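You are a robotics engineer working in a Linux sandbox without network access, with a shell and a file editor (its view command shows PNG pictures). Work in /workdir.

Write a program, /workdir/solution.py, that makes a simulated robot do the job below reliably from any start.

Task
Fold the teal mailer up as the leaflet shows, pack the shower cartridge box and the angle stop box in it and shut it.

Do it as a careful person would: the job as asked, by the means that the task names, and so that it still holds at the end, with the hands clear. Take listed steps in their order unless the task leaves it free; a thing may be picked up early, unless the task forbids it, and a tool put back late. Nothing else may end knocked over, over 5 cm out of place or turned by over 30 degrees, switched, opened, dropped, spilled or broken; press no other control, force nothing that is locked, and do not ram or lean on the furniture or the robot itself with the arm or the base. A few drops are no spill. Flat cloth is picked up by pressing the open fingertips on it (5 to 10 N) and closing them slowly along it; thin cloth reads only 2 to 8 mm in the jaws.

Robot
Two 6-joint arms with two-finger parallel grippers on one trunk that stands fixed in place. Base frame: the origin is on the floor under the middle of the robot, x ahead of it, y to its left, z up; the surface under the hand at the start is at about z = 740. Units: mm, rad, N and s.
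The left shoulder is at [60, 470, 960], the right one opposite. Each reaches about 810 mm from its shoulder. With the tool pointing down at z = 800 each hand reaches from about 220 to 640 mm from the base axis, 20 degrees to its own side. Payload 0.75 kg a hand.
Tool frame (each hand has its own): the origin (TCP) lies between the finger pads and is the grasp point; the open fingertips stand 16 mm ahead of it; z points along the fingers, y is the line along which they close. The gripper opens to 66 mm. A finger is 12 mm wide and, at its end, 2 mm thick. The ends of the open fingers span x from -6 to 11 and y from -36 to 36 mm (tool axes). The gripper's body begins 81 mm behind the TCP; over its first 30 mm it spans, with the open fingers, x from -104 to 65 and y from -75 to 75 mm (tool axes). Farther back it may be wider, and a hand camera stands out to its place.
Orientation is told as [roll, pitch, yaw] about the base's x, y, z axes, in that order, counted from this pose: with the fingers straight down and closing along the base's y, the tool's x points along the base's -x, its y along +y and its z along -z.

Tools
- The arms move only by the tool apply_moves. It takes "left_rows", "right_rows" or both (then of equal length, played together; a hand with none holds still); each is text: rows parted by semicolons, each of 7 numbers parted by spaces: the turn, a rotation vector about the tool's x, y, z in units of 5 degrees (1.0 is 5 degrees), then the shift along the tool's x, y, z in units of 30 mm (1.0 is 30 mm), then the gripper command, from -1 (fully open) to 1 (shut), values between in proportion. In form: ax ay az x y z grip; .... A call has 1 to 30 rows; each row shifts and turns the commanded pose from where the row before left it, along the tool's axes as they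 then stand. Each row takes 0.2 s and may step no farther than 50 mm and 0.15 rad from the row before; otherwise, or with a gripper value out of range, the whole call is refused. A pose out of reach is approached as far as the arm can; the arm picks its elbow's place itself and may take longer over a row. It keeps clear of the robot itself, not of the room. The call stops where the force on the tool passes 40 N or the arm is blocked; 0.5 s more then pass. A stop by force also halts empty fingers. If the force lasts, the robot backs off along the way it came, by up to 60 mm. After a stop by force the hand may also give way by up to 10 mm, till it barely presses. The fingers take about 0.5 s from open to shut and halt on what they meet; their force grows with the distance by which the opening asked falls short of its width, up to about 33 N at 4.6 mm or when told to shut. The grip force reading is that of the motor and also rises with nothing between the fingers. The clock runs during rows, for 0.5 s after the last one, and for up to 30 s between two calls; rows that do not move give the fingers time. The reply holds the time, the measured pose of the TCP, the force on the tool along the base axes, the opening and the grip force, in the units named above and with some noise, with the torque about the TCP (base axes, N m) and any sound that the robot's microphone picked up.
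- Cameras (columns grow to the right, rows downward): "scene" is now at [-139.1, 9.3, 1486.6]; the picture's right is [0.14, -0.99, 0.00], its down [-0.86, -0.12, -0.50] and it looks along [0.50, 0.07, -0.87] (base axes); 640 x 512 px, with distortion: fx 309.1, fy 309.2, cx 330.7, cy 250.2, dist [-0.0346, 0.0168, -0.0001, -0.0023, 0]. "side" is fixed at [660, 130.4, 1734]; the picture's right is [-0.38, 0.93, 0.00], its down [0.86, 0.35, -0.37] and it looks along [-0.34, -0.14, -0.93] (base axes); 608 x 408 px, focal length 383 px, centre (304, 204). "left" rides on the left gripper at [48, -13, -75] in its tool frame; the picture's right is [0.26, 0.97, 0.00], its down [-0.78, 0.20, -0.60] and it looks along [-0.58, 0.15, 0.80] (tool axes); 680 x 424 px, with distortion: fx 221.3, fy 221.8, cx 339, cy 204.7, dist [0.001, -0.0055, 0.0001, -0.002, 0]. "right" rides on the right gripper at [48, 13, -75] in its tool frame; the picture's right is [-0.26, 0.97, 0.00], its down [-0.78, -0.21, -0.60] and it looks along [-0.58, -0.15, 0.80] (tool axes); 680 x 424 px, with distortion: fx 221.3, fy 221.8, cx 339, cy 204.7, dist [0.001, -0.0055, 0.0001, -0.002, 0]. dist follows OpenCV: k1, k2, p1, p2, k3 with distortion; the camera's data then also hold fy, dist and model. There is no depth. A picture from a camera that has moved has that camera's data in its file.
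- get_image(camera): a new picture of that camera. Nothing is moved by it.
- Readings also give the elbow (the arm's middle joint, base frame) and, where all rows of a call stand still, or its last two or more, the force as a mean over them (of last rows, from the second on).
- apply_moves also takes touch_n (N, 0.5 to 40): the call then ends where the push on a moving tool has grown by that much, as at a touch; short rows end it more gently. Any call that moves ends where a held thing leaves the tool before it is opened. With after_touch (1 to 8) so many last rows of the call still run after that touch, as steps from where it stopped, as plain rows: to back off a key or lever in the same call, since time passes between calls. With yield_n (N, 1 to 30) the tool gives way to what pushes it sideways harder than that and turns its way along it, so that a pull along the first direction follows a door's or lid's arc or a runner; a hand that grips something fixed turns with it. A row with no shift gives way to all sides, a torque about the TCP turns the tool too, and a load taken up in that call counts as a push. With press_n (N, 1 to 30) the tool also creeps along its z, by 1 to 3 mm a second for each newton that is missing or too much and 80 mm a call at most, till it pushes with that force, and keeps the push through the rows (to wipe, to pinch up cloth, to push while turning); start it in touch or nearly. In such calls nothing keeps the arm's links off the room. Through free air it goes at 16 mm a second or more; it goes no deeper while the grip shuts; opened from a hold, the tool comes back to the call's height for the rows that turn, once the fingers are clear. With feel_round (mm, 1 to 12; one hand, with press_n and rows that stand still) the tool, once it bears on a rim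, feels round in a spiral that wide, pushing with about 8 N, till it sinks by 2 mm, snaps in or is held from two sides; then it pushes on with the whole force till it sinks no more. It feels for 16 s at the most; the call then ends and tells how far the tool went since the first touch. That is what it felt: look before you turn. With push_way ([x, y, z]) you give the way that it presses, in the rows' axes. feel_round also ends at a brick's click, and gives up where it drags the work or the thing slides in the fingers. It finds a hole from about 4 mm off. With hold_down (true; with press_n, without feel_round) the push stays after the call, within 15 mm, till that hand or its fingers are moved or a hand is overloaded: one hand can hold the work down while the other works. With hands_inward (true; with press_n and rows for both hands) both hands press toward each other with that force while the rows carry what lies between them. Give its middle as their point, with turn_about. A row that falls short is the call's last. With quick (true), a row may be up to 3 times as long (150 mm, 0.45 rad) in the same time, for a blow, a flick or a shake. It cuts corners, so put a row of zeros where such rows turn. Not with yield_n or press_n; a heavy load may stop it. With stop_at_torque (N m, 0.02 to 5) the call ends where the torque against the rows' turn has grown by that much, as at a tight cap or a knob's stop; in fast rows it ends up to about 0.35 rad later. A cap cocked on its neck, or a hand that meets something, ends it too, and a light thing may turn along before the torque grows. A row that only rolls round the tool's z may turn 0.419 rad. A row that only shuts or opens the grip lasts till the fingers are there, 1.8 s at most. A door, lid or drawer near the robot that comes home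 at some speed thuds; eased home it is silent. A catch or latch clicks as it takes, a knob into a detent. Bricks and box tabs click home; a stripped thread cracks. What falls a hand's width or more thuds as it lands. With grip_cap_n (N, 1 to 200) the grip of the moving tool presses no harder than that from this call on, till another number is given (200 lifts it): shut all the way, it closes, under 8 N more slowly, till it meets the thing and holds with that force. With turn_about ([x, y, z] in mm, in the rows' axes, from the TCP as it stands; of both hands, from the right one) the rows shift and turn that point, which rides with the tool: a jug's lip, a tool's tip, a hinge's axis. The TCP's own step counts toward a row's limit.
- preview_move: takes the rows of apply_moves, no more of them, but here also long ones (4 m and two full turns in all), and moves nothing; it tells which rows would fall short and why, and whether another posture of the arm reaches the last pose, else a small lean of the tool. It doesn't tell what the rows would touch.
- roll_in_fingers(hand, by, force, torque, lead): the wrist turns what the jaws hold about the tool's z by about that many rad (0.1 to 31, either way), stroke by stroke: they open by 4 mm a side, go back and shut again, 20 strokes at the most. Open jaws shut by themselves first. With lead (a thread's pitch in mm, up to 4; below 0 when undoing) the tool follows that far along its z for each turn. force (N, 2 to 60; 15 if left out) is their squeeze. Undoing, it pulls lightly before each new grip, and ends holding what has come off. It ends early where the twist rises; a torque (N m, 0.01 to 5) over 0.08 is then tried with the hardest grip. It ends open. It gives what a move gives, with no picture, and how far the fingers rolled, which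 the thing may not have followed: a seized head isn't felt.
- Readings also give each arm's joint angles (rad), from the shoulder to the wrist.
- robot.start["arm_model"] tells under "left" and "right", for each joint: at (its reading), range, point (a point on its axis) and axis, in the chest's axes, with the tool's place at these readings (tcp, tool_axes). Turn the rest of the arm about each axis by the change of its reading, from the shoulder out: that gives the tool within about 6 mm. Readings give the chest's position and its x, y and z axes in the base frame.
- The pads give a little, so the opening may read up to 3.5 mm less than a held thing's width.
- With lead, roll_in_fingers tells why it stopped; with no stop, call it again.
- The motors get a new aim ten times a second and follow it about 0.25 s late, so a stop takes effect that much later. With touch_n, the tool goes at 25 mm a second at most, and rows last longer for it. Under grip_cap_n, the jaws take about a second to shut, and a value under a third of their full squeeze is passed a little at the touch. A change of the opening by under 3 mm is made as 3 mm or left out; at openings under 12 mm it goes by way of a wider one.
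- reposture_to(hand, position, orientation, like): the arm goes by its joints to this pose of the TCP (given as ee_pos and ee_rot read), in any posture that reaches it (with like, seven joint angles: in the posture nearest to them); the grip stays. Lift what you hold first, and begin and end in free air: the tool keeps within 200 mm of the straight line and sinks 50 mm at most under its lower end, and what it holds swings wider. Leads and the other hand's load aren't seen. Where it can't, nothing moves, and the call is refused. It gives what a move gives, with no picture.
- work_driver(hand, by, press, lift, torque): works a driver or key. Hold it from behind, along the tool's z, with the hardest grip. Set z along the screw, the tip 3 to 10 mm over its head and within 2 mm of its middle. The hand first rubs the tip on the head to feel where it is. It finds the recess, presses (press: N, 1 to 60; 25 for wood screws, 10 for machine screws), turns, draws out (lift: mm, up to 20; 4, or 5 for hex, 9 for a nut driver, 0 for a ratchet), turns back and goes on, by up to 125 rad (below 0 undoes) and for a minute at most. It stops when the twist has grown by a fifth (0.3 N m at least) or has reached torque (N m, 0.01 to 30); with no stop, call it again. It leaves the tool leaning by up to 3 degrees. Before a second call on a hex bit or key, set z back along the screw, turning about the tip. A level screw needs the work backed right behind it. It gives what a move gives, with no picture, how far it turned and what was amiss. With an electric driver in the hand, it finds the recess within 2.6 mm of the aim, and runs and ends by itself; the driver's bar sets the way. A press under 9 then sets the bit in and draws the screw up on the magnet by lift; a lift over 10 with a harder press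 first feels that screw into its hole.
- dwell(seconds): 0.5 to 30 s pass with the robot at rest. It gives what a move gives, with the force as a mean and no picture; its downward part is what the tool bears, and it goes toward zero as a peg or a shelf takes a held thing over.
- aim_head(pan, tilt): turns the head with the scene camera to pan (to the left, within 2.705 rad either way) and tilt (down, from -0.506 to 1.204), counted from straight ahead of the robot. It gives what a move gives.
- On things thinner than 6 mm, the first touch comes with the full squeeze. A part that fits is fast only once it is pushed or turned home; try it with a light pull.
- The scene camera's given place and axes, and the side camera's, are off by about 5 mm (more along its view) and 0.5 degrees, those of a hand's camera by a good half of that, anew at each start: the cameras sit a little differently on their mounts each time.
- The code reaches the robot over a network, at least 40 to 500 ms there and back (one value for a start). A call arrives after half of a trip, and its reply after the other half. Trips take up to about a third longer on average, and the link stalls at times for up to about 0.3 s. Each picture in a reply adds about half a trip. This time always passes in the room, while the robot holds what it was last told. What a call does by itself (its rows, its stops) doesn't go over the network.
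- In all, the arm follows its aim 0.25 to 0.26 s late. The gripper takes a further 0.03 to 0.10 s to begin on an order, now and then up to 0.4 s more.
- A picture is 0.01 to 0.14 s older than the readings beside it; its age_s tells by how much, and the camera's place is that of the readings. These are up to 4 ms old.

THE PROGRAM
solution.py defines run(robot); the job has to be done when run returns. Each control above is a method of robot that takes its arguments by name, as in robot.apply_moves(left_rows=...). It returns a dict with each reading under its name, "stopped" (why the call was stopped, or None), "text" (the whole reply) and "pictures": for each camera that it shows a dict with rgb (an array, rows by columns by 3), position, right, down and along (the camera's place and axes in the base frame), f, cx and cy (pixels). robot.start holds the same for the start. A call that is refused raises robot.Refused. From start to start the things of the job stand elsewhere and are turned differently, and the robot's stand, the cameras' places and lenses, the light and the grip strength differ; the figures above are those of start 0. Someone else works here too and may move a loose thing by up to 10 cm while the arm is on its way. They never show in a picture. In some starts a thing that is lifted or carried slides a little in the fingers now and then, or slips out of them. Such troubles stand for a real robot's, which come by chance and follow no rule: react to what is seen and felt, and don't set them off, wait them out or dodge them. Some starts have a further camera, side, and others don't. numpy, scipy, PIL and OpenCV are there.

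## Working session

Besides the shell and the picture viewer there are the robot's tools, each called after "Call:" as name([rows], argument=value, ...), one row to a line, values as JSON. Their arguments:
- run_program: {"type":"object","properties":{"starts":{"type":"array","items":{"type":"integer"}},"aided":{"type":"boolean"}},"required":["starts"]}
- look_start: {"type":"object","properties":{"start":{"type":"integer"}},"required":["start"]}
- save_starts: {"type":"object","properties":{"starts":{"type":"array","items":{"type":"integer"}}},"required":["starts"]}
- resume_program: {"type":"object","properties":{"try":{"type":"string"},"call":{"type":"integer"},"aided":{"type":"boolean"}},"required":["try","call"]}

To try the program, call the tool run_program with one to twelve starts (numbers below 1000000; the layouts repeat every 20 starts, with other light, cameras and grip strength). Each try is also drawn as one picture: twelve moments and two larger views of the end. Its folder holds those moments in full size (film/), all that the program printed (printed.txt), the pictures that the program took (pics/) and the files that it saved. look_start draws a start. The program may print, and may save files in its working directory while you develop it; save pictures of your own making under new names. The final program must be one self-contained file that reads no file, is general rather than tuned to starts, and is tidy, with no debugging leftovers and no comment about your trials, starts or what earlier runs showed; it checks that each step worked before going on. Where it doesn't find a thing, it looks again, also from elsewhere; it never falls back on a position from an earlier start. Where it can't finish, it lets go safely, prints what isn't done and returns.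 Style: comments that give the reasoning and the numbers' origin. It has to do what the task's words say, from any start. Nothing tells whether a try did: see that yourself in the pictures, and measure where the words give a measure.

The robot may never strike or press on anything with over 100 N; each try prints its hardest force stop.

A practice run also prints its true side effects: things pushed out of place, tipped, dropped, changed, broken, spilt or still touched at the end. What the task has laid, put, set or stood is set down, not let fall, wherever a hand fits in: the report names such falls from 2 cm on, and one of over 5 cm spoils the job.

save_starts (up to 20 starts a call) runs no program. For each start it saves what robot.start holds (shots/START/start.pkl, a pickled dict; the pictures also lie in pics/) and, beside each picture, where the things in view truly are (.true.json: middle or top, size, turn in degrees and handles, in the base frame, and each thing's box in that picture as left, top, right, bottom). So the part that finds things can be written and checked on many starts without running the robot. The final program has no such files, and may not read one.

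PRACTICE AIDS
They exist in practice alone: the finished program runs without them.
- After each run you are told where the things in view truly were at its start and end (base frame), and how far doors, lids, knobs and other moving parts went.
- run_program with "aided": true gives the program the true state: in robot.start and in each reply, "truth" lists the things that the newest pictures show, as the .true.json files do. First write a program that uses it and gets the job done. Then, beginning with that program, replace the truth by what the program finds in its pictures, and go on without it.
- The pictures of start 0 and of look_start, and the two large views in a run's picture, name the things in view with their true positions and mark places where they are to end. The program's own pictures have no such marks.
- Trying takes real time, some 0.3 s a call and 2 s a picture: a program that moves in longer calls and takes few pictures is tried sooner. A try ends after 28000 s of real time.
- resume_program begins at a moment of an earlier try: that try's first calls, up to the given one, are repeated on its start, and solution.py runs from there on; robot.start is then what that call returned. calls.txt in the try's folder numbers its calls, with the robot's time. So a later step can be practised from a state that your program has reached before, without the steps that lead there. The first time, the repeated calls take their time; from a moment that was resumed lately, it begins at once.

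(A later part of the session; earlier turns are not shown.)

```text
truly, at the end (base frame, mm): teal mailer middle [338.0, -7.0, 741.0], turned -95.0 degrees; shower cartridge box middle [345.0, 24.0, 760.0], turned -96.0 degrees; teal mailer inside top [342.0, -7.0, 743.0], turned -95.0 degrees; angle stop box middle [323.0, -52.0, 759.0], turned -1.0 degrees; turned post middle [380.0, -635.0, 805.0], turned -90.0 degrees; ball finial middle [260.0, -640.0, 762.0], turned -90.0 degrees; turned post middle [340.0, -705.0, 805.0], turned -90.0 degrees; teal mailer right wall top middle [330.0, -96.0, 792.0], turned to 94.1 degrees (shut 90.0, open 0.0); teal mailer left wall top middle [347.0, 83.0, 792.0], turned to 94.8 degrees (shut 90.0, open 0.0); teal mailer right outer wall middle [330.0, -100.0, 767.0], turned to 89.5 degrees (shut 90.0, open 0.0); teal mailer right back ear middle [359.0, -99.0, 765.0], turned to 89.4 degrees (shut 90.0, open 0.0); teal mailer right inner wall middle [331.0, -93.0, 767.0], turned to 85.0 degrees (shut 90.0, open 0.0); teal mailer right lid wing middle [332.0, -88.0, 772.0], turned to 90.4 degrees (shut 90.0, open 0.0); teal mailer right front ear middle [301.0, -94.0, 766.0], turned to 89.4 degrees (shut 90.0, open 0.0); teal mailer left outer wall middle [347.0, 87.0, 767.0], turned to 89.5 degrees (shut 90.0, open 0.0); teal mailer left front ear middle [317.0, 86.0, 766.0], turned to 89.4 degrees (shut 90.0, open 0.0)
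truly, parts that move: teal mailer right back ear turns from 90 (shut) to 0 (open) degrees: 0 at the start, -1.4 to 143.4 on the way, 89.4 at the end; teal mailer right lid wing turns from 90 (shut) to 0 (open) degrees: 0 at the start, 0 to 152.5 on the way, 90.4 at the end; teal mailer right outer wall turns from 90 (shut) to 0 (open) degrees: -0 at the start, -0.1 to 95.2 on the way, 89.5 at the end; teal mailer right wall top turns from 90 (shut) to 0 (open) degrees: -0 at the start, -0 to 98.4 on the way, 94.1 at the end; teal mailer back wall turns from 90 (shut) to 0 (open) degrees: -0 at the start, -0 to 91.5 on the way, 91.3 at the end; teal mailer right inner wall turns from 90 (shut) to 0 (open) degrees: 0 at the start, 0 to 109.9 on the way, 85 at the end; teal mailer lid turns from 90 (shut) to 0 (open) degrees: -0 at the start, -6.4 to 91.4 on the way, 91.4 at the end; teal mailer right front ear turns from 90 (shut) to 0 (open) degrees: -0 at the start, -0.8 to 146.2 on the way, 89.4 at the end
putting the shower cartridge box aside
putting the angle stop box aside
putting the angle stop box aside: the angle stop box is not in the fingers
putting the angle stop box aside
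placing the blank
placing the blank
placing the blank
lifting the front wall
lifting the front wall
lifting the front wall
lifting the front wall
lifting the front wall
raising the front wall
lifting the back wall
raising the back wall
folding the right ears in
folding the left ears in
lifting the edge of the right side
raising the right outer wall
rolling the right inner wall in
lifting the edge of the left side
raising the left outer wall
rolling the left inner wall in
packing the shower cartridge box
packing the angle stop box
folding the right wing
folding the left wing
tucking the lid in
tucking the lid in
tucking the lid in
pressing the lid home
Done: the mailer is folded, packed and shut.

start 1005: the program ran to its end; ended at 2251 s after 877 calls; force stops 0; side effects: none; picture: runs/061_start1005/film.png
truly, at the start (base frame, mm): teal mailer middle [402.0, -22.0, 741.0], turned -88.0 degrees; shower cartridge box middle [488.0, 238.0, 757.0], turned -36.0 degrees; teal mailer inside top [406.0, -22.0, 743.0], turned -88.0 degrees; angle stop box middle [405.0, -358.0, 756.0], turned 173.0 degrees; teal mailer left front ear middle [323.0, 88.0, 741.0], turned to -0.0 degrees (shut 90.0, open 0.0); teal mailer left outer wall middle [398.0, 97.0, 741.0], turned to -0.0 degrees (shut 90.0, open 0.0); teal mailer left wall top middle [398.0, 126.0, 741.0], turned to -0.0 degrees (shut 90.0, open 0.0); teal mailer left inner wall middle [397.0, 154.0, 741.0], turned to 0.0 degrees (shut 90.0, open 0.0); teal mailer front wall middle [325.0, -24.0, 741.0], turned to 0.0 degrees (shut 90.0, open 0.0); teal mailer left back ear middle [474.0, 92.0, 741.0], turned to 0.0 degrees (shut 90.0, open 0.0); teal mailer right front ear middle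 [330.0, -137.0, 741.0], turned to -0.0 degrees (shut 90.0, open 0.0); teal mailer back wall middle [479.0, -20.0, 741.0], turned to -0.0 degrees (shut 90.0, open 0.0); teal mailer right outer wall middle [405.0, -141.0, 741.0], turned to -0.0 degrees (shut 90.0, open 0.0); teal mailer right wall top middle [406.0, -170.0, 741.0], turned to -0.0 degrees (shut 90.0, open 0.0); teal mailer right inner wall middle [407.0, -198.0, 741.0], turned to 0.0 degrees (shut 90.0, open 0.0); teal mailer left lid wing middle [552.0, 82.0, 741.0], turned to 0.0 degrees (shut 90.0, open 0.0)
truly, at the end (base frame, mm): teal mailer middle [343.0, 0.0, 741.0], turned -90.0 degrees; shower cartridge box middle [351.0, 32.0, 760.0], turned -92.0 degrees; teal mailer inside top [347.0, 0.0, 743.0], turned -90.0 degrees; angle stop box middle [333.0, -46.0, 759.0], turned -1.0 degrees; turned post middle [430.0, -635.0, 805.0], turned -90.0 degrees; ball finial middle [310.0, -640.0, 762.0], turned -90.0 degrees; turned post middle [390.0, -705.0, 805.0], turned -90.0 degrees; teal mailer left wall top middle [343.0, 90.0, 792.0], turned to 93.7 degrees (shut 90.0, open 0.0); teal mailer right wall top middle [344.0, -91.0, 792.0], turned to 93.8 degrees (shut 90.0, open 0.0); teal mailer left outer wall middle [343.0, 93.0, 767.0], turned to 89.5 degrees (shut 90.0, open 0.0); teal mailer right outer wall middle [344.0, -94.0, 767.0], turned to 89.5 degrees (shut 90.0, open 0.0); teal mailer left front ear middle [313.0, 90.0, 766.0], turned to 89.4 degrees (shut 90.0, open 0.0); teal mailer right front ear middle [314.0, -91.0, 766.0], turned to 89.4 degrees (shut 90.0, open 0.0); teal mailer left back ear middle [371.0, 90.0, 765.0], turned to 89.4 degrees (shut 90.0, open 0.0); teal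 mailer left inner wall middle [343.0, 86.0, 767.0], turned to 85.5 degrees (shut 90.0, open 0.0); teal mailer right back ear middle [372.0, -90.0, 765.0], turned to 89.4 degrees (shut 90.0, open 0.0)
truly, parts that move: teal mailer left front ear turns from 90 (shut) to 0 (open) degrees: -0 at the start, -1.4 to 149.3 on the way, 89.4 at the end; teal mailer left outer wall turns from 90 (shut) to 0 (open) degrees: -0 at the start, -0.1 to 90.5 on the way, 89.5 at the end; teal mailer left wall top turns from 90 (shut) to 0 (open) degrees: -0 at the start, -0 to 98.2 on the way, 93.7 at the end; teal mailer left inner wall turns from 90 (shut) to 0 (open) degrees: 0 at the start, 0 to 109.9 on the way, 85.5 at the end; teal mailer front wall turns from 90 (shut) to 0 (open) degrees: 0 at the start, 0 to 134.1 on the way, 89.2 at the end; teal mailer left back ear turns from 90 (shut) to 0 (open) degrees: 0 at the start, -2.1 to 140.7 on the way, 89.4 at the end; teal mailer right front ear turns from 90 (shut) to 0 (open) degrees: -0 at the start, -0.2 to 144.4 on the way, 89.4 at the end; teal mailer back wall turns from 90 (shut) to 0 (open) degrees: -0 at the start, -0.3 to 91.5 on the way, 91.2 at the end
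putting the shower cartridge box aside
putting the angle stop box aside
placing the blank
lifting the front wall
lifting the front wall
lifting the front wall
lifting the front wall
putting the mailer back
lifting the front wall
lifting the front wall
lifting the front wall
lifting the front wall
lifting the front wall
lifting the front wall
putting the mailer back
lifting the front wall
raising the front wall
lifting the back wall
raising the back wall
folding the right ears in
folding the left ears in
lifting the edge of the right side
raising the right outer wall
rolling the right inner wall in
lifting the edge of the left side
raising the left outer wall
rolling the left inner wall in
packing the shower cartridge box
packing the angle stop box
folding the right wing
folding the left wing
tucking the lid in
putting the mailer back
putting the mailer back
putting the mailer back
putting the mailer back did not work
tucking the lid in
tucking the lid in
putting the mailer back
putting the mailer back
putting the mailer back
putting the mailer back did not work
pressing the lid home
Done: the mailer is folded, packed and shut.

start 1009: the program ran to its end; ended at 1913 s after 644 calls; force stops 1, the hardest at 40 N; side effects: none; picture: runs/061_start1009/film.png
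truly, at the start (base frame, mm): teal mailer middle [375.0, -78.0, 741.0], turned 18.0 degrees; shower cartridge box middle [335.0, 304.0, 757.0], turned -24.0 degrees; teal mailer inside top [374.0, -74.0, 743.0], turned 18.0 degrees; angle stop box middle [380.0, -305.0, 756.0], turned 60.0 degrees; teal mailer front wall middle [399.0, -151.0, 741.0], turned to 0.0 degrees (shut 90.0, open 0.0); teal mailer left front ear middle [292.0, -185.0, 741.0], turned to -0.0 degrees (shut 90.0, open 0.0); teal mailer left outer wall middle [262.0, -115.0, 741.0], turned to -0.0 degrees (shut 90.0, open 0.0); teal mailer right front ear middle [505.0, -115.0, 741.0], turned to -0.0 degrees (shut 90.0, open 0.0); teal mailer left wall top middle [234.0, -124.0, 741.0], turned to -0.0 degrees (shut 90.0, open 0.0); teal mailer left inner wall middle [208.0, -132.0, 741.0], turned to -0.0 degrees (shut 90.0, open 0.0); teal mailer back wall middle [351.0, -5.0, 741.0], turned to -0.0 degrees (shut 90.0, open 0.0); teal mailer right outer wall middle [488.0, -41.0, 741.0], turned to -0.0 degrees (shut 90.0, open 0.0); teal mailer lid middle [328.0, 67.0, 741.0], turned to -0.0 degrees (shut 90.0, open 0.0); teal mailer left back ear middle [245.0, -41.0, 741.0], turned to 0.0 degrees (shut 90.0, open 0.0); teal mailer tuck flap middle [306.0, 135.0, 741.0], turned to -0.0 degrees (shut 90.0, open 0.0); teal mailer right lid wing middle [423.0, 99.0, 741.0], turned to 0.0 degrees (shut 90.0, open 0.0)
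truly, at the end (base frame, mm): teal mailer middle [343.0, -2.0, 742.0], turned -92.0 degrees; shower cartridge box middle [351.0, 30.0, 760.0], turned -91.0 degrees; teal mailer inside top [347.0, -2.0, 743.0], turned -92.0 degrees; angle stop box middle [339.0, -48.0, 759.0], turned 179.0 degrees; turned post middle [380.0, -685.0, 805.0], turned -90.0 degrees; teal mailer right wall top middle [340.0, -92.0, 792.0], turned to 94.9 degrees (shut 90.0, open 0.0); ball finial middle [260.0, -690.0, 762.0], turned -90.0 degrees; teal mailer left wall top middle [346.0, 88.0, 792.0], turned to 93.9 degrees (shut 90.0, open 0.0); teal mailer right outer wall middle [340.0, -96.0, 767.0], turned to 89.5 degrees (shut 90.0, open 0.0); teal mailer right front ear middle [310.0, -91.0, 766.0], turned to 89.4 degrees (shut 90.0, open 0.0); teal mailer right inner wall middle [340.0, -89.0, 767.0], turned to 84.2 degrees (shut 90.0, open 0.0); teal mailer left outer wall middle [346.0, 91.0, 767.0], turned to 89.5 degrees (shut 90.0, open 0.0); teal mailer right lid wing middle [341.0, -84.0, 772.0], turned to 90.2 degrees (shut 90.0, open 0.0); teal mailer left front ear middle [316.0, 89.0, 766.0], turned to 89.4 degrees (shut 90.0, open 0.0); teal mailer left inner wall middle [346.0, 84.0, 767.0], turned to 85.3 degrees (shut 90.0, open 0.0); teal mailer left back ear middle [375.0, 87.0, 765.0], turned to 89.4 degrees (shut 90.0, open 0.0)
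truly, parts that move: teal mailer front wall turns from 90 (shut) to 0 (open) degrees: 0 at the start, 0 to 135.6 on the way, 89.3 at the end; teal mailer left front ear turns from 90 (shut) to 0 (open) degrees: -0 at the start, -2.3 to 150.7 on the way, 89.4 at the end; teal mailer left outer wall turns from 90 (shut) to 0 (open) degrees: -0 at the start, -0.1 to 90.5 on the way, 89.5 at the end; teal mailer right front ear turns from 90 (shut) to 0 (open) degrees: -0 at the start, -2.3 to 147.9 on the way, 89.4 at the end; teal mailer left wall top turns from 90 (shut) to 0 (open) degrees: -0 at the start, -0 to 98.5 on the way, 93.9 at the end; teal mailer left inner wall turns from 90 (shut) to 0 (open) degrees: -0 at the start, -0 to 109.1 on the way, 85.3 at the end; teal mailer back wall turns from 90 (shut) to 0 (open) degrees: -0 at the start, -0 to 91.5 on the way, 91.1 at the end; teal mailer right outer wall turns from 90 (shut) to 0 (open) degrees: -0 at the start, -0.1 to 94 on the way, 89.5 at the end
putting the shower cartridge box aside
putting the angle stop box aside
placing the blank
placing the blank
placing the blank
lifting the front wall
lifting the front wall
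raising the front wall
lifting the back wall
raising the back wall
folding the right ears in
folding the left ears in
lifting the edge of the right side
raising the right outer wall
rolling the right inner wall in
lifting the edge of the left side
lifting the edge of the left side: stopped in row 2 (left hand): the force on the tool passed its limit at 40 N (the readings are from after the stop); the commanded pose is now the measured one
lifting the edge of the left side
raising the left outer wall
rolling the left inner wall in
packing the shower cartridge box
packing the angle stop box
folding the right wing
folding the left wing
tucking the lid in
putting the mailer back
tucking the lid in
tucking the lid in
pressing the lid home
Done: the mailer is folded, packed and shut.

start 1010: the program ran to its end; ended at 1871 s after 726 calls; force stops 0; side effects: none; picture: runs/061_start1010/film.png
truly, at the start (base frame, mm): teal mailer middle [417.0, -20.0, 741.0], turned -149.0 degrees; shower cartridge box middle [569.0, 288.0, 757.0], turned -104.0 degrees; teal mailer inside top [420.0, -24.0, 743.0], turned -149.0 degrees; angle stop box middle [447.0, -310.0, 756.0], turned 75.0 degrees; teal mailer right back ear middle [361.0, -143.0, 741.0], turned to 0.0 degrees (shut 90.0, open 0.0); teal mailer right outer wall middle [316.0, -82.0, 741.0], turned to -0.0 degrees (shut 90.0, open 0.0); teal mailer right wall top middle [291.0, -97.0, 741.0], turned to 0.0 degrees (shut 90.0, open 0.0); teal mailer right inner wall middle [267.0, -112.0, 741.0], turned to 0.0 degrees (shut 90.0, open 0.0); teal mailer right lid wing middle [412.0, -203.0, 741.0], turned to 0.0 degrees (shut 90.0, open 0.0); teal mailer right front ear middle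 [282.0, -14.0, 741.0], turned to -0.0 degrees (shut 90.0, open 0.0); teal mailer back wall middle [458.0, -86.0, 741.0], turned to -0.0 degrees (shut 90.0, open 0.0); teal mailer lid middle [497.0, -150.0, 741.0], turned to -0.0 degrees (shut 90.0, open 0.0); teal mailer front wall middle [378.0, 45.0, 741.0], turned to 0.0 degrees (shut 90.0, open 0.0); teal mailer tuck flap middle [534.0, -212.0, 741.0], turned to -0.0 degrees (shut 90.0, open 0.0); teal mailer left back ear middle [553.0, -26.0, 741.0], turned to 0.0 degrees (shut 90.0, open 0.0); teal mailer left outer wall middle [519.0, 42.0, 741.0], turned to -0.0 degrees (shut 90.0, open 0.0)
truly, at the end (base frame, mm): teal mailer middle [356.0, 3.0, 741.0], turned -95.0 degrees; shower cartridge box middle [361.0, 33.0, 760.0], turned -96.0 degrees; teal mailer inside top [360.0, 3.0, 743.0], turned -95.0 degrees; angle stop box middle [355.0, -42.0, 759.0], turned 175.0 degrees; turned post middle [430.0, -635.0, 805.0], turned -90.0 degrees; ball finial middle [310.0, -640.0, 762.0], turned -90.0 degrees; teal mailer right wall top middle [348.0, -87.0, 792.0], turned to 94.9 degrees (shut 90.0, open 0.0); turned post middle [390.0, -705.0, 805.0], turned -90.0 degrees; teal mailer left wall top middle [364.0, 93.0, 792.0], turned to 94.8 degrees (shut 90.0, open 0.0); teal mailer right outer wall middle [348.0, -90.0, 767.0], turned to 89.5 degrees (shut 90.0, open 0.0); teal mailer right back ear middle [377.0, -89.0, 765.0], turned to 89.4 degrees (shut 90.0, open 0.0); teal mailer right front ear middle [318.0, -84.0, 766.0], turned to 89.4 degrees (shut 90.0, open 0.0); teal mailer right inner wall middle [348.0, -83.0, 767.0], turned to 84.3 degrees (shut 90.0, open 0.0); teal mailer right lid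 wing middle [349.0, -78.0, 772.0], turned to 91.1 degrees (shut 90.0, open 0.0); teal mailer left front ear middle [335.0, 96.0, 766.0], turned to 89.4 degrees (shut 90.0, open 0.0); teal mailer left outer wall middle [365.0, 96.0, 767.0], turned to 89.5 degrees (shut 90.0, open 0.0)
truly, parts that move: teal mailer right back ear turns from 90 (shut) to 0 (open) degrees: 0 at the start, -1.4 to 145.4 on the way, 89.4 at the end; teal mailer right outer wall turns from 90 (shut) to 0 (open) degrees: -0 at the start, -0.1 to 96 on the way, 89.5 at the end; teal mailer right wall top turns from 90 (shut) to 0 (open) degrees: 0 at the start, -0.1 to 98.4 on the way, 94.9 at the end; teal mailer right inner wall turns from 90 (shut) to 0 (open) degrees: 0 at the start, 0 to 109.6 on the way, 84.3 at the end; teal mailer right lid wing turns from 90 (shut) to 0 (open) degrees: 0 at the start, 0 to 152.3 on the way, 91.1 at the end; teal mailer right front ear turns from 90 (shut) to 0 (open) degrees: -0 at the start, -0.3 to 148.6 on the way, 89.4 at the end; teal mailer back wall turns from 90 (shut) to 0 (open) degrees: -0 at the start, -0 to 91.5 on the way, 91.2 at the end; teal mailer lid turns from 90 (shut) to 0 (open) degrees: -0 at the start, -6.5 to 91.5 on the way, 91.5 at the end
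putting the shower cartridge box aside
putting the angle stop box aside
placing the blank
placing the blank
placing the blank
lifting the front wall
lifting the front wall
lifting the front wall
lifting the front wall
lifting the front wall
raising the front wall
lifting the back wall
raising the back wall
folding the right ears in
folding the left ears in
lifting the edge of the right side
raising the right outer wall
rolling the right inner wall in
lifting the edge of the left side
raising the left outer wall
rolling the left inner wall in
packing the shower cartridge box
packing the angle stop box
folding the right wing
folding the left wing
tucking the lid in
tucking the lid in
tucking the lid in
pressing the lid home
Done: the mailer is folded, packed and shut.

start 1012: the program ran to its end; ended at 1771 s after 691 calls; force stops 0; side effects: none; picture: runs/061_start1012/film.png
truly, at the start (base frame, mm): teal mailer middle [430.0, -68.0, 741.0], turned -148.0 degrees; shower cartridge box middle [384.0, 278.0, 757.0], turned 46.0 degrees; teal mailer inside top [432.0, -71.0, 743.0], turned -148.0 degrees; angle stop box middle [424.0, -353.0, 756.0], turned 31.0 degrees; teal mailer front wall middle [389.0, -3.0, 741.0], turned to 0.0 degrees (shut 90.0, open 0.0); teal mailer right back ear middle [376.0, -192.0, 741.0], turned to 0.0 degrees (shut 90.0, open 0.0); teal mailer right lid wing middle [428.0, -251.0, 741.0], turned to 0.0 degrees (shut 90.0, open 0.0); teal mailer left front ear middle [484.0, 56.0, 741.0], turned to -0.0 degrees (shut 90.0, open 0.0); teal mailer right inner wall middle [282.0, -162.0, 741.0], turned to 0.0 degrees (shut 90.0, open 0.0); teal mailer right wall top middle [305.0, -147.0, 741.0],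 turned to -0.0 degrees (shut 90.0, open 0.0); teal mailer right outer wall middle [330.0, -132.0, 741.0], turned to -0.0 degrees (shut 90.0, open 0.0); teal mailer right front ear middle [295.0, -64.0, 741.0], turned to -0.0 degrees (shut 90.0, open 0.0); teal mailer back wall middle [472.0, -133.0, 741.0], turned to -0.0 degrees (shut 90.0, open 0.0); teal mailer lid middle [512.0, -196.0, 741.0], turned to -0.0 degrees (shut 90.0, open 0.0); teal mailer left outer wall middle [530.0, -4.0, 741.0], turned to -0.0 degrees (shut 90.0, open 0.0); teal mailer left wall top middle [555.0, 12.0, 741.0], turned to -0.0 degrees (shut 90.0, open 0.0)
truly, at the end (base frame, mm): teal mailer middle [350.0, -14.0, 741.0], turned -91.0 degrees; shower cartridge box middle [355.0, 17.0, 760.0], turned -91.0 degrees; teal mailer inside top [354.0, -14.0, 743.0], turned -91.0 degrees; angle stop box middle [346.0, -62.0, 759.0], turned -179.0 degrees; teal mailer right wall top middle [348.0, -104.0, 792.0], turned to 94.9 degrees (shut 90.0, open 0.0); teal mailer right outer wall middle [348.0, -108.0, 767.0], turned to 89.5 degrees (shut 90.0, open 0.0); teal mailer right front ear middle [318.0, -104.0, 766.0], turned to 89.4 degrees (shut 90.0, open 0.0); teal mailer right inner wall middle [348.0, -101.0, 767.0], turned to 84.3 degrees (shut 90.0, open 0.0); teal mailer right back ear middle [376.0, -105.0, 765.0], turned to 89.4 degrees (shut 90.0, open 0.0); teal mailer right lid wing middle [348.0, -96.0, 772.0], turned to 91.3 degrees (shut 90.0, open 0.0); teal mailer left wall top middle [352.0, 76.0, 792.0], turned to 94.8 degrees (shut 90.0, open 0.0); teal mailer left outer wall middle [352.0, 79.0, 767.0], turned to 89.5 degrees (shut 90.0, open 0.0); turned post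 middle [430.0, -735.0, 805.0], turned -90.0 degrees; teal mailer left front ear middle [322.0, 76.0, 766.0], turned to 89.4 degrees (shut 90.0, open 0.0); teal mailer left inner wall middle [352.0, 72.0, 767.0], turned to 84.4 degrees (shut 90.0, open 0.0); teal mailer left back ear middle [381.0, 75.0, 765.0], turned to 89.4 degrees (shut 90.0, open 0.0)
truly, parts that move: teal mailer front wall turns from 90 (shut) to 0 (open) degrees: 0 at the start, 0 to 137 on the way, 89.3 at the end; teal mailer right back ear turns from 90 (shut) to 0 (open) degrees: 0 at the start, -1.3 to 146.9 on the way, 89.4 at the end; teal mailer right lid wing turns from 90 (shut) to 0 (open) degrees: 0 at the start, 0 to 152.9 on the way, 91.3 at the end; teal mailer left front ear turns from 90 (shut) to 0 (open) degrees: -0 at the start, -5 to 151.3 on the way, 89.4 at the end; teal mailer right inner wall turns from 90 (shut) to 0 (open) degrees: 0 at the start, 0 to 109.8 on the way, 84.3 at the end; teal mailer right wall top turns from 90 (shut) to 0 (open) degrees: -0 at the start, -0.1 to 98.1 on the way, 94.9 at the end; teal mailer right outer wall turns from 90 (shut) to 0 (open) degrees: -0 at the start, -0.1 to 93.1 on the way, 89.5 at the end; teal mailer right front ear turns from 90 (shut) to 0 (open) degrees: -0 at the start, -5 to 145.7 on the way, 89.4 at the end
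putting the shower cartridge box aside
putting the angle stop box aside
placing the blank
placing the blank
placing the blank
lifting the front wall
lifting the front wall
lifting the front wall
lifting the front wall
lifting the front wall
raising the front wall
lifting the back wall
raising the back wall
folding the right ears in
folding the left ears in
lifting the edge of the right side
raising the right outer wall
putting the mailer back
rolling the right inner wall in
lifting the edge of the left side
raising the left outer wall
rolling the left inner wall in
packing the shower cartridge box
packing the angle stop box
folding the right wing
folding the left wing
tucking the lid in
tucking the lid in
tucking the lid in
pressing the lid home
Done: the mailer is folded, packed and shut.

start 1013: the program ran to its end; ended at 1900 s after 727 calls; force stops 0; side effects: none; picture: runs/061_start1013/film.png
truly, at the start (base frame, mm): teal mailer middle [390.0, 57.0, 741.0], turned 153.0 degrees; shower cartridge box middle [488.0, 237.0, 757.0], turned 171.0 degrees; teal mailer inside top [388.0, 53.0, 743.0], turned 153.0 degrees; angle stop box middle [576.0, -293.0, 756.0], turned 42.0 degrees; turned post middle [340.0, -705.0, 805.0], turned -90.0 degrees; turned post middle [380.0, -635.0, 805.0], turned -90.0 degrees; ball finial middle [260.0, -640.0, 762.0], turned -90.0 degrees; teal mailer front wall middle [425.0, 125.0, 741.0], turned to 0.0 degrees (shut 90.0, open 0.0); teal mailer right front ear middle [325.0, 176.0, 741.0], turned to -0.0 degrees (shut 90.0, open 0.0); teal mailer left front ear middle [524.0, 72.0, 741.0], turned to -0.0 degrees (shut 90.0, open 0.0); teal mailer right outer wall middle [285.0, 112.0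, 741.0], turned to -0.0 degrees (shut 90.0, open 0.0); teal mailer right wall top middle [259.0, 125.0, 741.0], turned to -0.0 degrees (shut 90.0, open 0.0); teal mailer right inner wall middle [234.0, 138.0, 741.0], turned to 0.0 degrees (shut 90.0, open 0.0); teal mailer left outer wall middle [496.0, 2.0, 741.0], turned to -0.0 degrees (shut 90.0, open 0.0); teal mailer left wall top middle [521.0, -11.0, 741.0], turned to -0.0 degrees (shut 90.0, open 0.0); teal mailer back wall middle [355.0, -12.0, 741.0], turned to -0.0 degrees (shut 90.0, open 0.0)
truly, at the end (base frame, mm): teal mailer middle [345.0, 1.0, 741.0], turned -90.0 degrees; shower cartridge box middle [347.0, 33.0, 760.0], turned 90.0 degrees; teal mailer inside top [349.0, 1.0, 743.0], turned -90.0 degrees; angle stop box middle [345.0, -47.0, 759.0], turned -178.0 degrees; turned post middle [380.0, -635.0, 805.0], turned -90.0 degrees; ball finial middle [260.0, -640.0, 762.0], turned -90.0 degrees; turned post middle [340.0, -705.0, 805.0], turned -90.0 degrees; teal mailer right wall top middle [346.0, -89.0, 792.0], turned to 94.2 degrees (shut 90.0, open 0.0); teal mailer left wall top middle [345.0, 91.0, 792.0], turned to 94.0 degrees (shut 90.0, open 0.0); teal mailer right outer wall middle [346.0, -92.0, 767.0], turned to 89.5 degrees (shut 90.0, open 0.0); teal mailer left outer wall middle [345.0, 95.0, 767.0], turned to 89.5 degrees (shut 90.0, open 0.0); teal mailer right front ear middle [316.0, -89.0, 766.0], turned to 89.4 degrees (shut 90.0, open 0.0); teal mailer right back ear middle [374.0, -89.0, 765.0], turned to 89.4 degrees (shut 90.0, open 0.0); teal mailer right inner wall middle [346.0, -85.0, 767.0], turned to 85.0 degrees (shut 90.0, open 0.0); teal mailer left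 front ear middle [315.0, 91.0, 766.0], turned to 89.4 degrees (shut 90.0, open 0.0); teal mailer right lid wing middle [346.0, -80.0, 772.0], turned to 91.8 degrees (shut 90.0, open 0.0)
truly, parts that move: teal mailer front wall turns from 90 (shut) to 0 (open) degrees: 0 at the start, 0 to 135.4 on the way, 89.3 at the end; teal mailer right front ear turns from 90 (shut) to 0 (open) degrees: -0 at the start, -2.1 to 143.2 on the way, 89.4 at the end; teal mailer left front ear turns from 90 (shut) to 0 (open) degrees: -0 at the start, -2.1 to 151.2 on the way, 89.4 at the end; teal mailer right outer wall turns from 90 (shut) to 0 (open) degrees: -0 at the start, -0.1 to 93.9 on the way, 89.5 at the end; teal mailer right wall top turns from 90 (shut) to 0 (open) degrees: -0 at the start, -0.4 to 97.4 on the way, 94.2 at the end; teal mailer right inner wall turns from 90 (shut) to 0 (open) degrees: 0 at the start, 0 to 110.7 on the way, 85 at the end; teal mailer left outer wall turns from 90 (shut) to 0 (open) degrees: -0 at the start, -0.1 to 90.5 on the way, 89.5 at the end; teal mailer left wall top turns from 90 (shut) to 0 (open) degrees: -0 at the start, -0 to 98.3 on the way, 94 at the end
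putting the shower cartridge box aside
putting the angle stop box aside
placing the blank
placing the blank
placing the blank
placing the blank: a move fell short
placing the blank
placing the blank: a move fell short
placing the blank
placing the blank: a move fell short
placing the blank
placing the blank: a move fell short
placing the blank
placing the blank: a move fell short
placing the blank
placing the blank
placing the blank
lifting the front wall
lifting the front wall
raising the front wall
lifting the back wall
raising the back wall
folding the right ears in
folding the left ears in
lifting the edge of the right side
raising the right outer wall
putting the mailer back
rolling the right inner wall in
lifting the edge of the left side
raising the left outer wall
rolling the left inner wall in
packing the shower cartridge box
packing the angle stop box
folding the right wing
folding the left wing
tucking the lid in
tucking the lid in
putting the mailer back
tucking the lid in
pressing the lid home
Done: the mailer is folded, packed and shut.

start 1014: the program ran to its end; ended at 1713 s after 653 calls; force stops 0; side effects: none; picture: runs/061_start1014/film.png
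truly, at the start (base frame, mm): teal mailer middle [356.0, 101.0, 741.0], turned 138.0 degrees; shower cartridge box middle [375.0, 328.0, 757.0], turned 42.0 degrees; teal mailer inside top [353.0, 98.0, 743.0], turned 138.0 degrees; angle stop box middle [331.0, -380.0, 756.0], turned -178.0 degrees; teal mailer lid middle [255.0, -13.0, 741.0], turned to -0.0 degrees (shut 90.0, open 0.0); teal mailer left lid wing middle [329.0, -80.0, 741.0], turned to 0.0 degrees (shut 90.0, open 0.0); teal mailer tuck flap middle [207.0, -66.0, 741.0], turned to -0.0 degrees (shut 90.0, open 0.0); teal mailer back wall middle [305.0, 43.0, 741.0], turned to -0.0 degrees (shut 90.0, open 0.0); teal mailer left back ear middle [389.0, -30.0, 741.0], turned to 0.0 degrees (shut 90.0, open 0.0); teal mailer right front ear middle [323.0, 232.0, 741.0], turned to -0.0 degrees (shut 90.0, open 0.0); teal mailer right lid wing middle [179.0, 53.0, 741.0], turned to 0.0 degrees (shut 90.0, open 0.0); teal mailer right outer wall middle [267.0, 180.0, 741.0], turned to -0.0 degrees (shut 90.0, open 0.0); teal mailer front wall middle [407.0, 158.0, 741.0], turned to 0.0 degrees (shut 90.0, open 0.0); teal mailer right wall top middle [246.0, 199.0, 741.0], turned to 0.0 degrees (shut 90.0, open 0.0); teal mailer right inner wall middle [225.0, 218.0, 741.0], turned to 0.0 degrees (shut 90.0, open 0.0); teal mailer right back ear middle [222.0, 119.0, 741.0], turned to 0.0 degrees (shut 90.0, open 0.0)
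truly, at the end (base frame, mm): teal mailer middle [350.0, -10.0, 741.0], turned -94.0 degrees; shower cartridge box middle [356.0, 19.0, 760.0], turned -97.0 degrees; teal mailer inside top [354.0, -10.0, 743.0], turned -94.0 degrees; angle stop box middle [347.0, -56.0, 759.0], turned -1.0 degrees; turned post middle [380.0, -685.0, 805.0], turned -90.0 degrees; teal mailer right wall top middle [344.0, -100.0, 792.0], turned to 94.9 degrees (shut 90.0, open 0.0); ball finial middle [260.0, -690.0, 762.0], turned -90.0 degrees; teal mailer right outer wall middle [344.0, -103.0, 767.0], turned to 89.5 degrees (shut 90.0, open 0.0); teal mailer left wall top middle [357.0, 80.0, 792.0], turned to 94.8 degrees (shut 90.0, open 0.0); teal mailer right back ear middle [373.0, -102.0, 765.0], turned to 89.4 degrees (shut 90.0, open 0.0); teal mailer right front ear middle [314.0, -97.0, 766.0], turned to 89.4 degrees (shut 90.0, open 0.0); teal mailer right inner wall middle [344.0, -96.0, 767.0], turned to 84.3 degrees (shut 90.0, open 0.0); teal mailer right lid wing middle [345.0, -91.0, 772.0], turned to 91.2 degrees (shut 90.0, open 0.0); teal mailer left outer wall middle [357.0, 84.0, 767.0], turned to 89.5 degrees (shut 90.0, open 0.0); teal mailer left front ear middle [327.0, 82.0, 766.0], turned to 89.4 degrees (shut 90.0, open 0.0); teal mailer left inner wall middle [357.0, 76.0, 767.0], turned to 84.4 degrees (shut 90.0, open 0.0)
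truly, parts that move: teal mailer lid turns from 90 (shut) to 0 (open) degrees: -0 at the start, -8 to 91.5 on the way, 91.5 at the end; teal mailer left lid wing turns from 90 (shut) to 0 (open) degrees: 0 at the start, -15 to 151.7 on the way, 90.8 at the end; teal mailer tuck flap turns from 90 (shut) to 0 (open) degrees: -0 at the start, -16.3 to 121 on the way, 88 at the end; teal mailer back wall turns from 90 (shut) to 0 (open) degrees: -0 at the start, -0 to 91.5 on the way, 91.2 at the end; teal mailer left back ear turns from 90 (shut) to 0 (open) degrees: 0 at the start, -2.3 to 142.5 on the way, 89.4 at the end; teal mailer right front ear turns from 90 (shut) to 0 (open) degrees: -0 at the start, -1 to 144.9 on the way, 89.4 at the end; teal mailer right lid wing turns from 90 (shut) to 0 (open) degrees: 0 at the start, -0.3 to 152.6 on the way, 91.2 at the end; teal mailer right outer wall turns from 90 (shut) to 0 (open) degrees: -0 at the start, -0.1 to 95 on the way, 89.5 at the end
putting the shower cartridge box aside
putting the angle stop box aside
placing the blank
placing the blank
placing the blank
placing the blank
lifting the front wall
lifting the front wall
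raising the front wall
lifting the back wall
raising the back wall
folding the right ears in
folding the left ears in
lifting the edge of the right side
raising the right outer wall
rolling the right inner wall in
lifting the edge of the left side
raising the left outer wall
rolling the left inner wall in
packing the shower cartridge box
packing the angle stop box
folding the right wing
folding the left wing
tucking the lid in
tucking the lid in
tucking the lid in
pressing the lid home
Done: the mailer is folded, packed and shut.

start 1015: the program ran to its end; ended at 1966 s after 645 calls; force stops 0; side effects: none; picture: runs/061_start1015/film.png
truly, at the start (base frame, mm): teal mailer middle [433.0, 12.0, 741.0], turned 174.0 degrees; shower cartridge box middle [408.0, 243.0, 757.0], turned 36.0 degrees; teal mailer inside top [433.0, 8.0, 743.0], turned 174.0 degrees; angle stop box middle [388.0, -328.0, 756.0], turned 77.0 degrees; teal mailer right front ear middle [330.0, 99.0, 741.0], turned to -0.0 degrees (shut 90.0, open 0.0); teal mailer front wall middle [442.0, 88.0, 741.0], turned to 0.0 degrees (shut 90.0, open 0.0); teal mailer right lid wing middle [316.0, -130.0, 741.0], turned to 0.0 degrees (shut 90.0, open 0.0); teal mailer lid middle [416.0, -140.0, 741.0], turned to -0.0 degrees (shut 90.0, open 0.0); teal mailer tuck flap middle [408.0, -211.0, 741.0], turned to -0.0 degrees (shut 90.0, open 0.0); teal mailer right back ear middle [313.0, -51.0, 741.0], turned to 0.0 degrees (shut 90.0, open 0.0); teal mailer right outer wall middle [315.0, 25.0, 741.0], turned to -0.0 degrees (shut 90.0, open 0.0); teal mailer right wall top middle [286.0, 28.0, 741.0], turned to -0.0 degrees (shut 90.0, open 0.0); teal mailer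 back wall middle [424.0, -65.0, 741.0], turned to -0.0 degrees (shut 90.0, open 0.0); teal mailer right inner wall middle [258.0, 31.0, 741.0], turned to 0.0 degrees (shut 90.0, open 0.0); teal mailer left front ear middle [553.0, 74.0, 741.0], turned to -0.0 degrees (shut 90.0, open 0.0); teal mailer left lid wing middle [515.0, -152.0, 741.0], turned to 0.0 degrees (shut 90.0, open 0.0)
truly, at the end (base frame, mm): teal mailer middle [363.0, -15.0, 741.0], turned -91.0 degrees; shower cartridge box middle [368.0, 15.0, 760.0], turned -92.0 degrees; teal mailer inside top [367.0, -15.0, 743.0], turned -91.0 degrees; angle stop box middle [365.0, -58.0, 759.0], turned 180.0 degrees; turned post middle [380.0, -635.0, 805.0], turned -90.0 degrees; ball finial middle [260.0, -640.0, 762.0], turned -90.0 degrees; turned post middle [340.0, -705.0, 805.0], turned -90.0 degrees; teal mailer right wall top middle [361.0, -105.0, 792.0], turned to 94.9 degrees (shut 90.0, open 0.0); teal mailer left wall top middle [365.0, 76.0, 792.0], turned to 94.8 degrees (shut 90.0, open 0.0); teal mailer right outer wall middle [361.0, -108.0, 767.0], turned to 89.5 degrees (shut 90.0, open 0.0); teal mailer right front ear middle [332.0, -104.0, 766.0], turned to 89.4 degrees (shut 90.0, open 0.0); teal mailer right inner wall middle [362.0, -101.0, 767.0], turned to 84.3 degrees (shut 90.0, open 0.0); teal mailer right back ear middle [390.0, -105.0, 765.0], turned to 89.4 degrees (shut 90.0, open 0.0); teal mailer right lid wing middle [362.0, -96.0, 772.0], turned to 91.2 degrees (shut 90.0, open 0.0); teal mailer left outer wall middle [365.0, 79.0, 767.0], turned to 89.5 degrees (shut 90.0, open 0.0); teal mailer left front ear middle [336.0, 76.0, 766.0], turned to 89.4 degrees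 (shut 90.0, open 0.0)
truly, parts that move: teal mailer right front ear turns from 90 (shut) to 0 (open) degrees: -0 at the start, -2.8 to 146.9 on the way, 89.4 at the end; teal mailer front wall turns from 90 (shut) to 0 (open) degrees: 0 at the start, 0 to 135.8 on the way, 89.4 at the end; teal mailer right lid wing turns from 90 (shut) to 0 (open) degrees: 0 at the start, -0.5 to 152.5 on the way, 91.2 at the end; teal mailer lid turns from 90 (shut) to 0 (open) degrees: -0 at the start, -6.2 to 91.5 on the way, 91.5 at the end; teal mailer tuck flap turns from 90 (shut) to 0 (open) degrees: -0 at the start, -17.7 to 114.2 on the way, 88 at the end; teal mailer right back ear turns from 90 (shut) to 0 (open) degrees: 0 at the start, -1.1 to 148.9 on the way, 89.4 at the end; teal mailer right outer wall turns from 90 (shut) to 0 (open) degrees: -0 at the start, -0.1 to 95.8 on the way, 89.5 at the end; teal mailer right wall top turns from 90 (shut) to 0 (open) degrees: -0 at the start, -0 to 98.8 on the way, 94.9 at the end
putting the shower cartridge box aside
putting the angle stop box aside
placing the blank
placing the blank
placing the blank
lifting the front wall
lifting the front wall
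raising the front wall
lifting the back wall
raising the back wall
folding the right ears in
folding the left ears in
lifting the edge of the right side
raising the right outer wall
rolling the right inner wall in
rolling the right inner wall in
putting the mailer back
lifting the edge of the left side
raising the left outer wall
rolling the left inner wall in
packing the shower cartridge box
packing the angle stop box
folding the right wing
folding the left wing
tucking the lid in
tucking the lid in
tucking the lid in
pressing the lid home
Done: the mailer is folded, packed and shut.

start 1017: the program ran to its end; ended at 2564 s after 1040 calls; force stops 0; side effects: none; picture: runs/061_start1017/film.png
truly, at the start (base frame, mm): teal mailer middle [425.0, -11.0, 741.0], turned 143.0 degrees; shower cartridge box middle [545.0, 338.0, 757.0], turned 106.0 degrees; teal mailer inside top [423.0, -14.0, 743.0], turned 143.0 degrees; angle stop box middle [374.0, -317.0, 756.0], turned 60.0 degrees; teal mailer right front ear middle [380.0, 117.0, 741.0], turned to -0.0 degrees (shut 90.0, open 0.0); teal mailer right outer wall middle [330.0, 60.0, 741.0], turned to -0.0 degrees (shut 90.0, open 0.0); teal mailer right wall top middle [307.0, 77.0, 741.0], turned to -0.0 degrees (shut 90.0, open 0.0); teal mailer right inner wall middle [284.0, 94.0, 741.0], turned to 0.0 degrees (shut 90.0, open 0.0); teal mailer lid middle [334.0, -133.0, 741.0], turned to -0.0 degrees (shut 90.0, open 0.0); teal mailer front wall middle [471.0, 51.0, 741.0], turned to 0.0 degrees (shut 90.0, open 0.0); teal mailer tuck flap middle [292.0, -191.0, 741.0], turned to -0.0 degrees (shut 90.0, open 0.0); teal mailer back wall middle [379.0, -73.0, 741.0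], turned to -0.0 degrees (shut 90.0, open 0.0); teal mailer right lid wing middle [253.0, -74.0, 741.0], turned to 0.0 degrees (shut 90.0, open 0.0); teal mailer left lid wing middle [414.0, -194.0, 741.0], turned to 0.0 degrees (shut 90.0, open 0.0); teal mailer right back ear middle [290.0, -5.0, 741.0], turned to 0.0 degrees (shut 90.0, open 0.0); teal mailer left back ear middle [470.0, -139.0, 741.0], turned to 0.0 degrees (shut 90.0, open 0.0)
truly, at the end (base frame, mm): teal mailer middle [449.0, -5.0, 741.0], turned -88.0 degrees; shower cartridge box middle [453.0, 37.0, 760.0], turned -97.0 degrees; teal mailer inside top [453.0, -5.0, 743.0], turned -88.0 degrees; angle stop box middle [434.0, -44.0, 759.0], turned 180.0 degrees; turned post middle [380.0, -585.0, 805.0], turned -90.0 degrees; ball finial middle [260.0, -590.0, 762.0], turned -90.0 degrees; turned post middle [340.0, -655.0, 805.0], turned -90.0 degrees; teal mailer right lid wing middle [455.0, -87.0, 816.0], turned to 89.1 degrees (shut 90.0, open 0.0); teal mailer right wall top middle [453.0, -95.0, 792.0], turned to 94.9 degrees (shut 90.0, open 0.0); teal mailer right front ear middle [423.0, -96.0, 766.0], turned to 89.4 degrees (shut 90.0, open 0.0); teal mailer left lid wing middle [449.0, 77.0, 816.0], turned to 90.7 degrees (shut 90.0, open 0.0); teal mailer left wall top middle [446.0, 85.0, 792.0], turned to 90.7 degrees (shut 90.0, open 0.0); teal mailer right outer wall middle [453.0, -99.0, 767.0], turned to 89.5 degrees (shut 90.0, open 0.0); teal mailer left front ear middle [416.0, 84.0, 766.0], turned to 89.4 degrees (shut 90.0, open 0.0); teal mailer right inner wall middle [453.0, -91.0, 767.0], turned to 84.3 degrees (shut 90.0, open 0.0); teal mailer left outer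 wall middle [446.0, 88.0, 767.0], turned to 89.4 degrees (shut 90.0, open 0.0)
truly, parts that move: teal mailer right front ear turns from 90 (shut) to 0 (open) degrees: -0 at the start, -3 to 148 on the way, 89.4 at the end; teal mailer right outer wall turns from 90 (shut) to 0 (open) degrees: -0 at the start, -0.1 to 96.3 on the way, 89.5 at the end; teal mailer right wall top turns from 90 (shut) to 0 (open) degrees: -0 at the start, -0.1 to 98.9 on the way, 94.9 at the end; teal mailer right inner wall turns from 90 (shut) to 0 (open) degrees: 0 at the start, 0 to 110.8 on the way, 84.3 at the end; teal mailer lid turns from 90 (shut) to 0 (open) degrees: -0 at the start, -6.8 to 81.5 on the way, 44.7 at the end; teal mailer front wall turns from 90 (shut) to 0 (open) degrees: 0 at the start, -0.1 to 136 on the way, 89.7 at the end; teal mailer tuck flap turns from 90 (shut) to 0 (open) degrees: -0 at the start, -16.2 to 95 on the way, 55.5 at the end; teal mailer back wall turns from 90 (shut) to 0 (open) degrees: -0 at the start, -0.5 to 91.5 on the way, 90.3 at the end
putting the shower cartridge box aside
putting the angle stop box aside
placing the blank
placing the blank
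placing the blank
placing the blank: a move fell short
placing the blank
placing the blank
placing the blank
placing the blank
lifting the front wall
lifting the front wall
lifting the front wall
raising the front wall
lifting the back wall
raising the back wall
folding the right ears in
folding the left ears in
lifting the edge of the right side
raising the right outer wall
rolling the right inner wall in
lifting the edge of the left side
raising the left outer wall
rolling the left inner wall in
rolling the left inner wall in
putting the mailer back
packing the shower cartridge box
packing the angle stop box
folding the right wing
folding the left wing
tucking the lid in
tucking the lid in
tucking the lid in
tucking the lid in
putting the mailer back
putting the mailer back
putting the mailer back
putting the mailer back did not work
tucking the lid in
putting the mailer back
putting the mailer back
putting the mailer back
putting the mailer back did not work
tucking the lid in: the fingers do not find the rim
tucking the lid in
putting the mailer back
putting the mailer back
putting the mailer back
putting the mailer back did not work
tucking the lid in: the fingers do not find the rim
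tucking the lid in
putting the mailer back
putting the mailer back
putting the mailer back
putting the mailer back did not work
tucking the lid in: the left hand cannot reach [427. -31. 902.]
tucking the lid in
putting the mailer back
putting the mailer back
putting the mailer back
putting the mailer back did not work
tucking the lid in: the left hand cannot reach [426. -28. 902.]
tucking the lid in
putting the mailer back
putting the mailer back
putting the mailer back
putting the mailer back did not work
tucking the lid in: the left hand cannot reach [425. -28. 902.]
Stopped: tucking the lid in did not work. Not done: the mailer is not shut.

start 1019: the program ran to its end; ended at 1740 s after 627 calls; force stops 0; side effects: none; picture: runs/061_start1019/film.png
truly, at the start (base frame, mm): teal mailer middle [430.0, -120.0, 741.0], turned -19.0 degrees; shower cartridge box middle [469.0, 285.0, 757.0], turned 58.0 degrees; teal mailer inside top [432.0, -117.0, 743.0], turned -19.0 degrees; angle stop box middle [503.0, -298.0, 756.0], turned 28.0 degrees; teal mailer left lid wing middle [385.0, 57.0, 741.0], turned to 0.0 degrees (shut 90.0, open 0.0); teal mailer left back ear middle [348.0, -13.0, 741.0], turned to 0.0 degrees (shut 90.0, open 0.0); teal mailer lid middle [479.0, 24.0, 741.0], turned to -0.0 degrees (shut 90.0, open 0.0); teal mailer right front ear middle [512.0, -228.0, 741.0], turned to -0.0 degrees (shut 90.0, open 0.0); teal mailer left wall top middle [290.0, -73.0, 741.0], turned to -0.0 degrees (shut 90.0, open 0.0); teal mailer left outer wall middle [318.0, -82.0, 741.0], turned to -0.0 degrees (shut 90.0, open 0.0); teal mailer left inner wall middle [264.0, -64.0, 741.0], turned to 0.0 degrees (shut 90.0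, open 0.0); teal mailer back wall middle [455.0, -47.0, 741.0], turned to -0.0 degrees (shut 90.0, open 0.0); teal mailer front wall middle [406.0, -193.0, 741.0], turned to 0.0 degrees (shut 90.0, open 0.0); teal mailer tuck flap middle [503.0, 92.0, 741.0], turned to -0.0 degrees (shut 90.0, open 0.0); teal mailer right outer wall middle [543.0, -159.0, 741.0], turned to -0.0 degrees (shut 90.0, open 0.0); teal mailer left front ear middle [300.0, -156.0, 741.0], turned to -0.0 degrees (shut 90.0, open 0.0)
truly, at the end (base frame, mm): teal mailer middle [346.0, -8.0, 742.0], turned -89.0 degrees; shower cartridge box middle [353.0, 26.0, 760.0], turned -91.0 degrees; teal mailer inside top [350.0, -7.0, 743.0], turned -89.0 degrees; angle stop box middle [348.0, -53.0, 759.0], turned 1.0 degrees; turned post middle [380.0, -685.0, 805.0], turned -90.0 degrees; ball finial middle [260.0, -690.0, 762.0], turned -90.0 degrees; teal mailer right wall top middle [348.0, -98.0, 792.0], turned to 94.9 degrees (shut 90.0, open 0.0); teal mailer left wall top middle [344.0, 83.0, 792.0], turned to 94.8 degrees (shut 90.0, open 0.0); teal mailer right outer wall middle [348.0, -101.0, 767.0], turned to 89.5 degrees (shut 90.0, open 0.0); teal mailer right front ear middle [319.0, -98.0, 766.0], turned to 89.4 degrees (shut 90.0, open 0.0); teal mailer right inner wall middle [348.0, -94.0, 767.0], turned to 84.2 degrees (shut 90.0, open 0.0); teal mailer right back ear middle [377.0, -97.0, 765.0], turned to 89.4 degrees (shut 90.0, open 0.0); teal mailer right lid wing middle [349.0, -90.0, 772.0], turned to 89.2 degrees (shut 90.0, open 0.0); teal mailer left outer wall middle [344.0, 86.0, 767.0], turned to 89.5 degrees (shut 90.0, open 0.0); teal mailer left front ear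 middle [315.0, 82.0, 766.0], turned to 89.4 degrees (shut 90.0, open 0.0); teal mailer left back ear middle [373.0, 83.0, 765.0], turned to 89.4 degrees (shut 90.0, open 0.0)
truly, parts that move: teal mailer left lid wing turns from 90 (shut) to 0 (open) degrees: 0 at the start, 0 to 152.7 on the way, 90.6 at the end; teal mailer left back ear turns from 90 (shut) to 0 (open) degrees: 0 at the start, -7.7 to 140.4 on the way, 89.4 at the end; teal mailer lid turns from 90 (shut) to 0 (open) degrees: -0 at the start, -6.2 to 91.5 on the way, 91.5 at the end; teal mailer right front ear turns from 90 (shut) to 0 (open) degrees: -0 at the start, -0 to 150.4 on the way, 89.4 at the end; teal mailer left wall top turns from 90 (shut) to 0 (open) degrees: -0 at the start, -0 to 98.5 on the way, 94.8 at the end; teal mailer left outer wall turns from 90 (shut) to 0 (open) degrees: -0 at the start, -0.1 to 90.5 on the way, 89.5 at the end; teal mailer left inner wall turns from 90 (shut) to 0 (open) degrees: 0 at the start, 0 to 105 on the way, 84.4 at the end; teal mailer back wall turns from 90 (shut) to 0 (open) degrees: -0 at the start, -0 to 91.5 on the way, 91.1 at the end
putting the shower cartridge box aside
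putting the angle stop box aside
placing the blank
placing the blank
placing the blank
placing the blank
lifting the front wall
lifting the front wall
raising the front wall
lifting the back wall
raising the back wall
folding the right ears in
folding the left ears in
lifting the edge of the right side
raising the right outer wall
rolling the right inner wall in
lifting the edge of the left side
raising the left outer wall
rolling the left inner wall in
packing the shower cartridge box
packing the angle stop box
folding the right wing
folding the left wing
tucking the lid in
tucking the lid in
tucking the lid in
pressing the lid home
Done: the mailer is folded, packed and shut.
```

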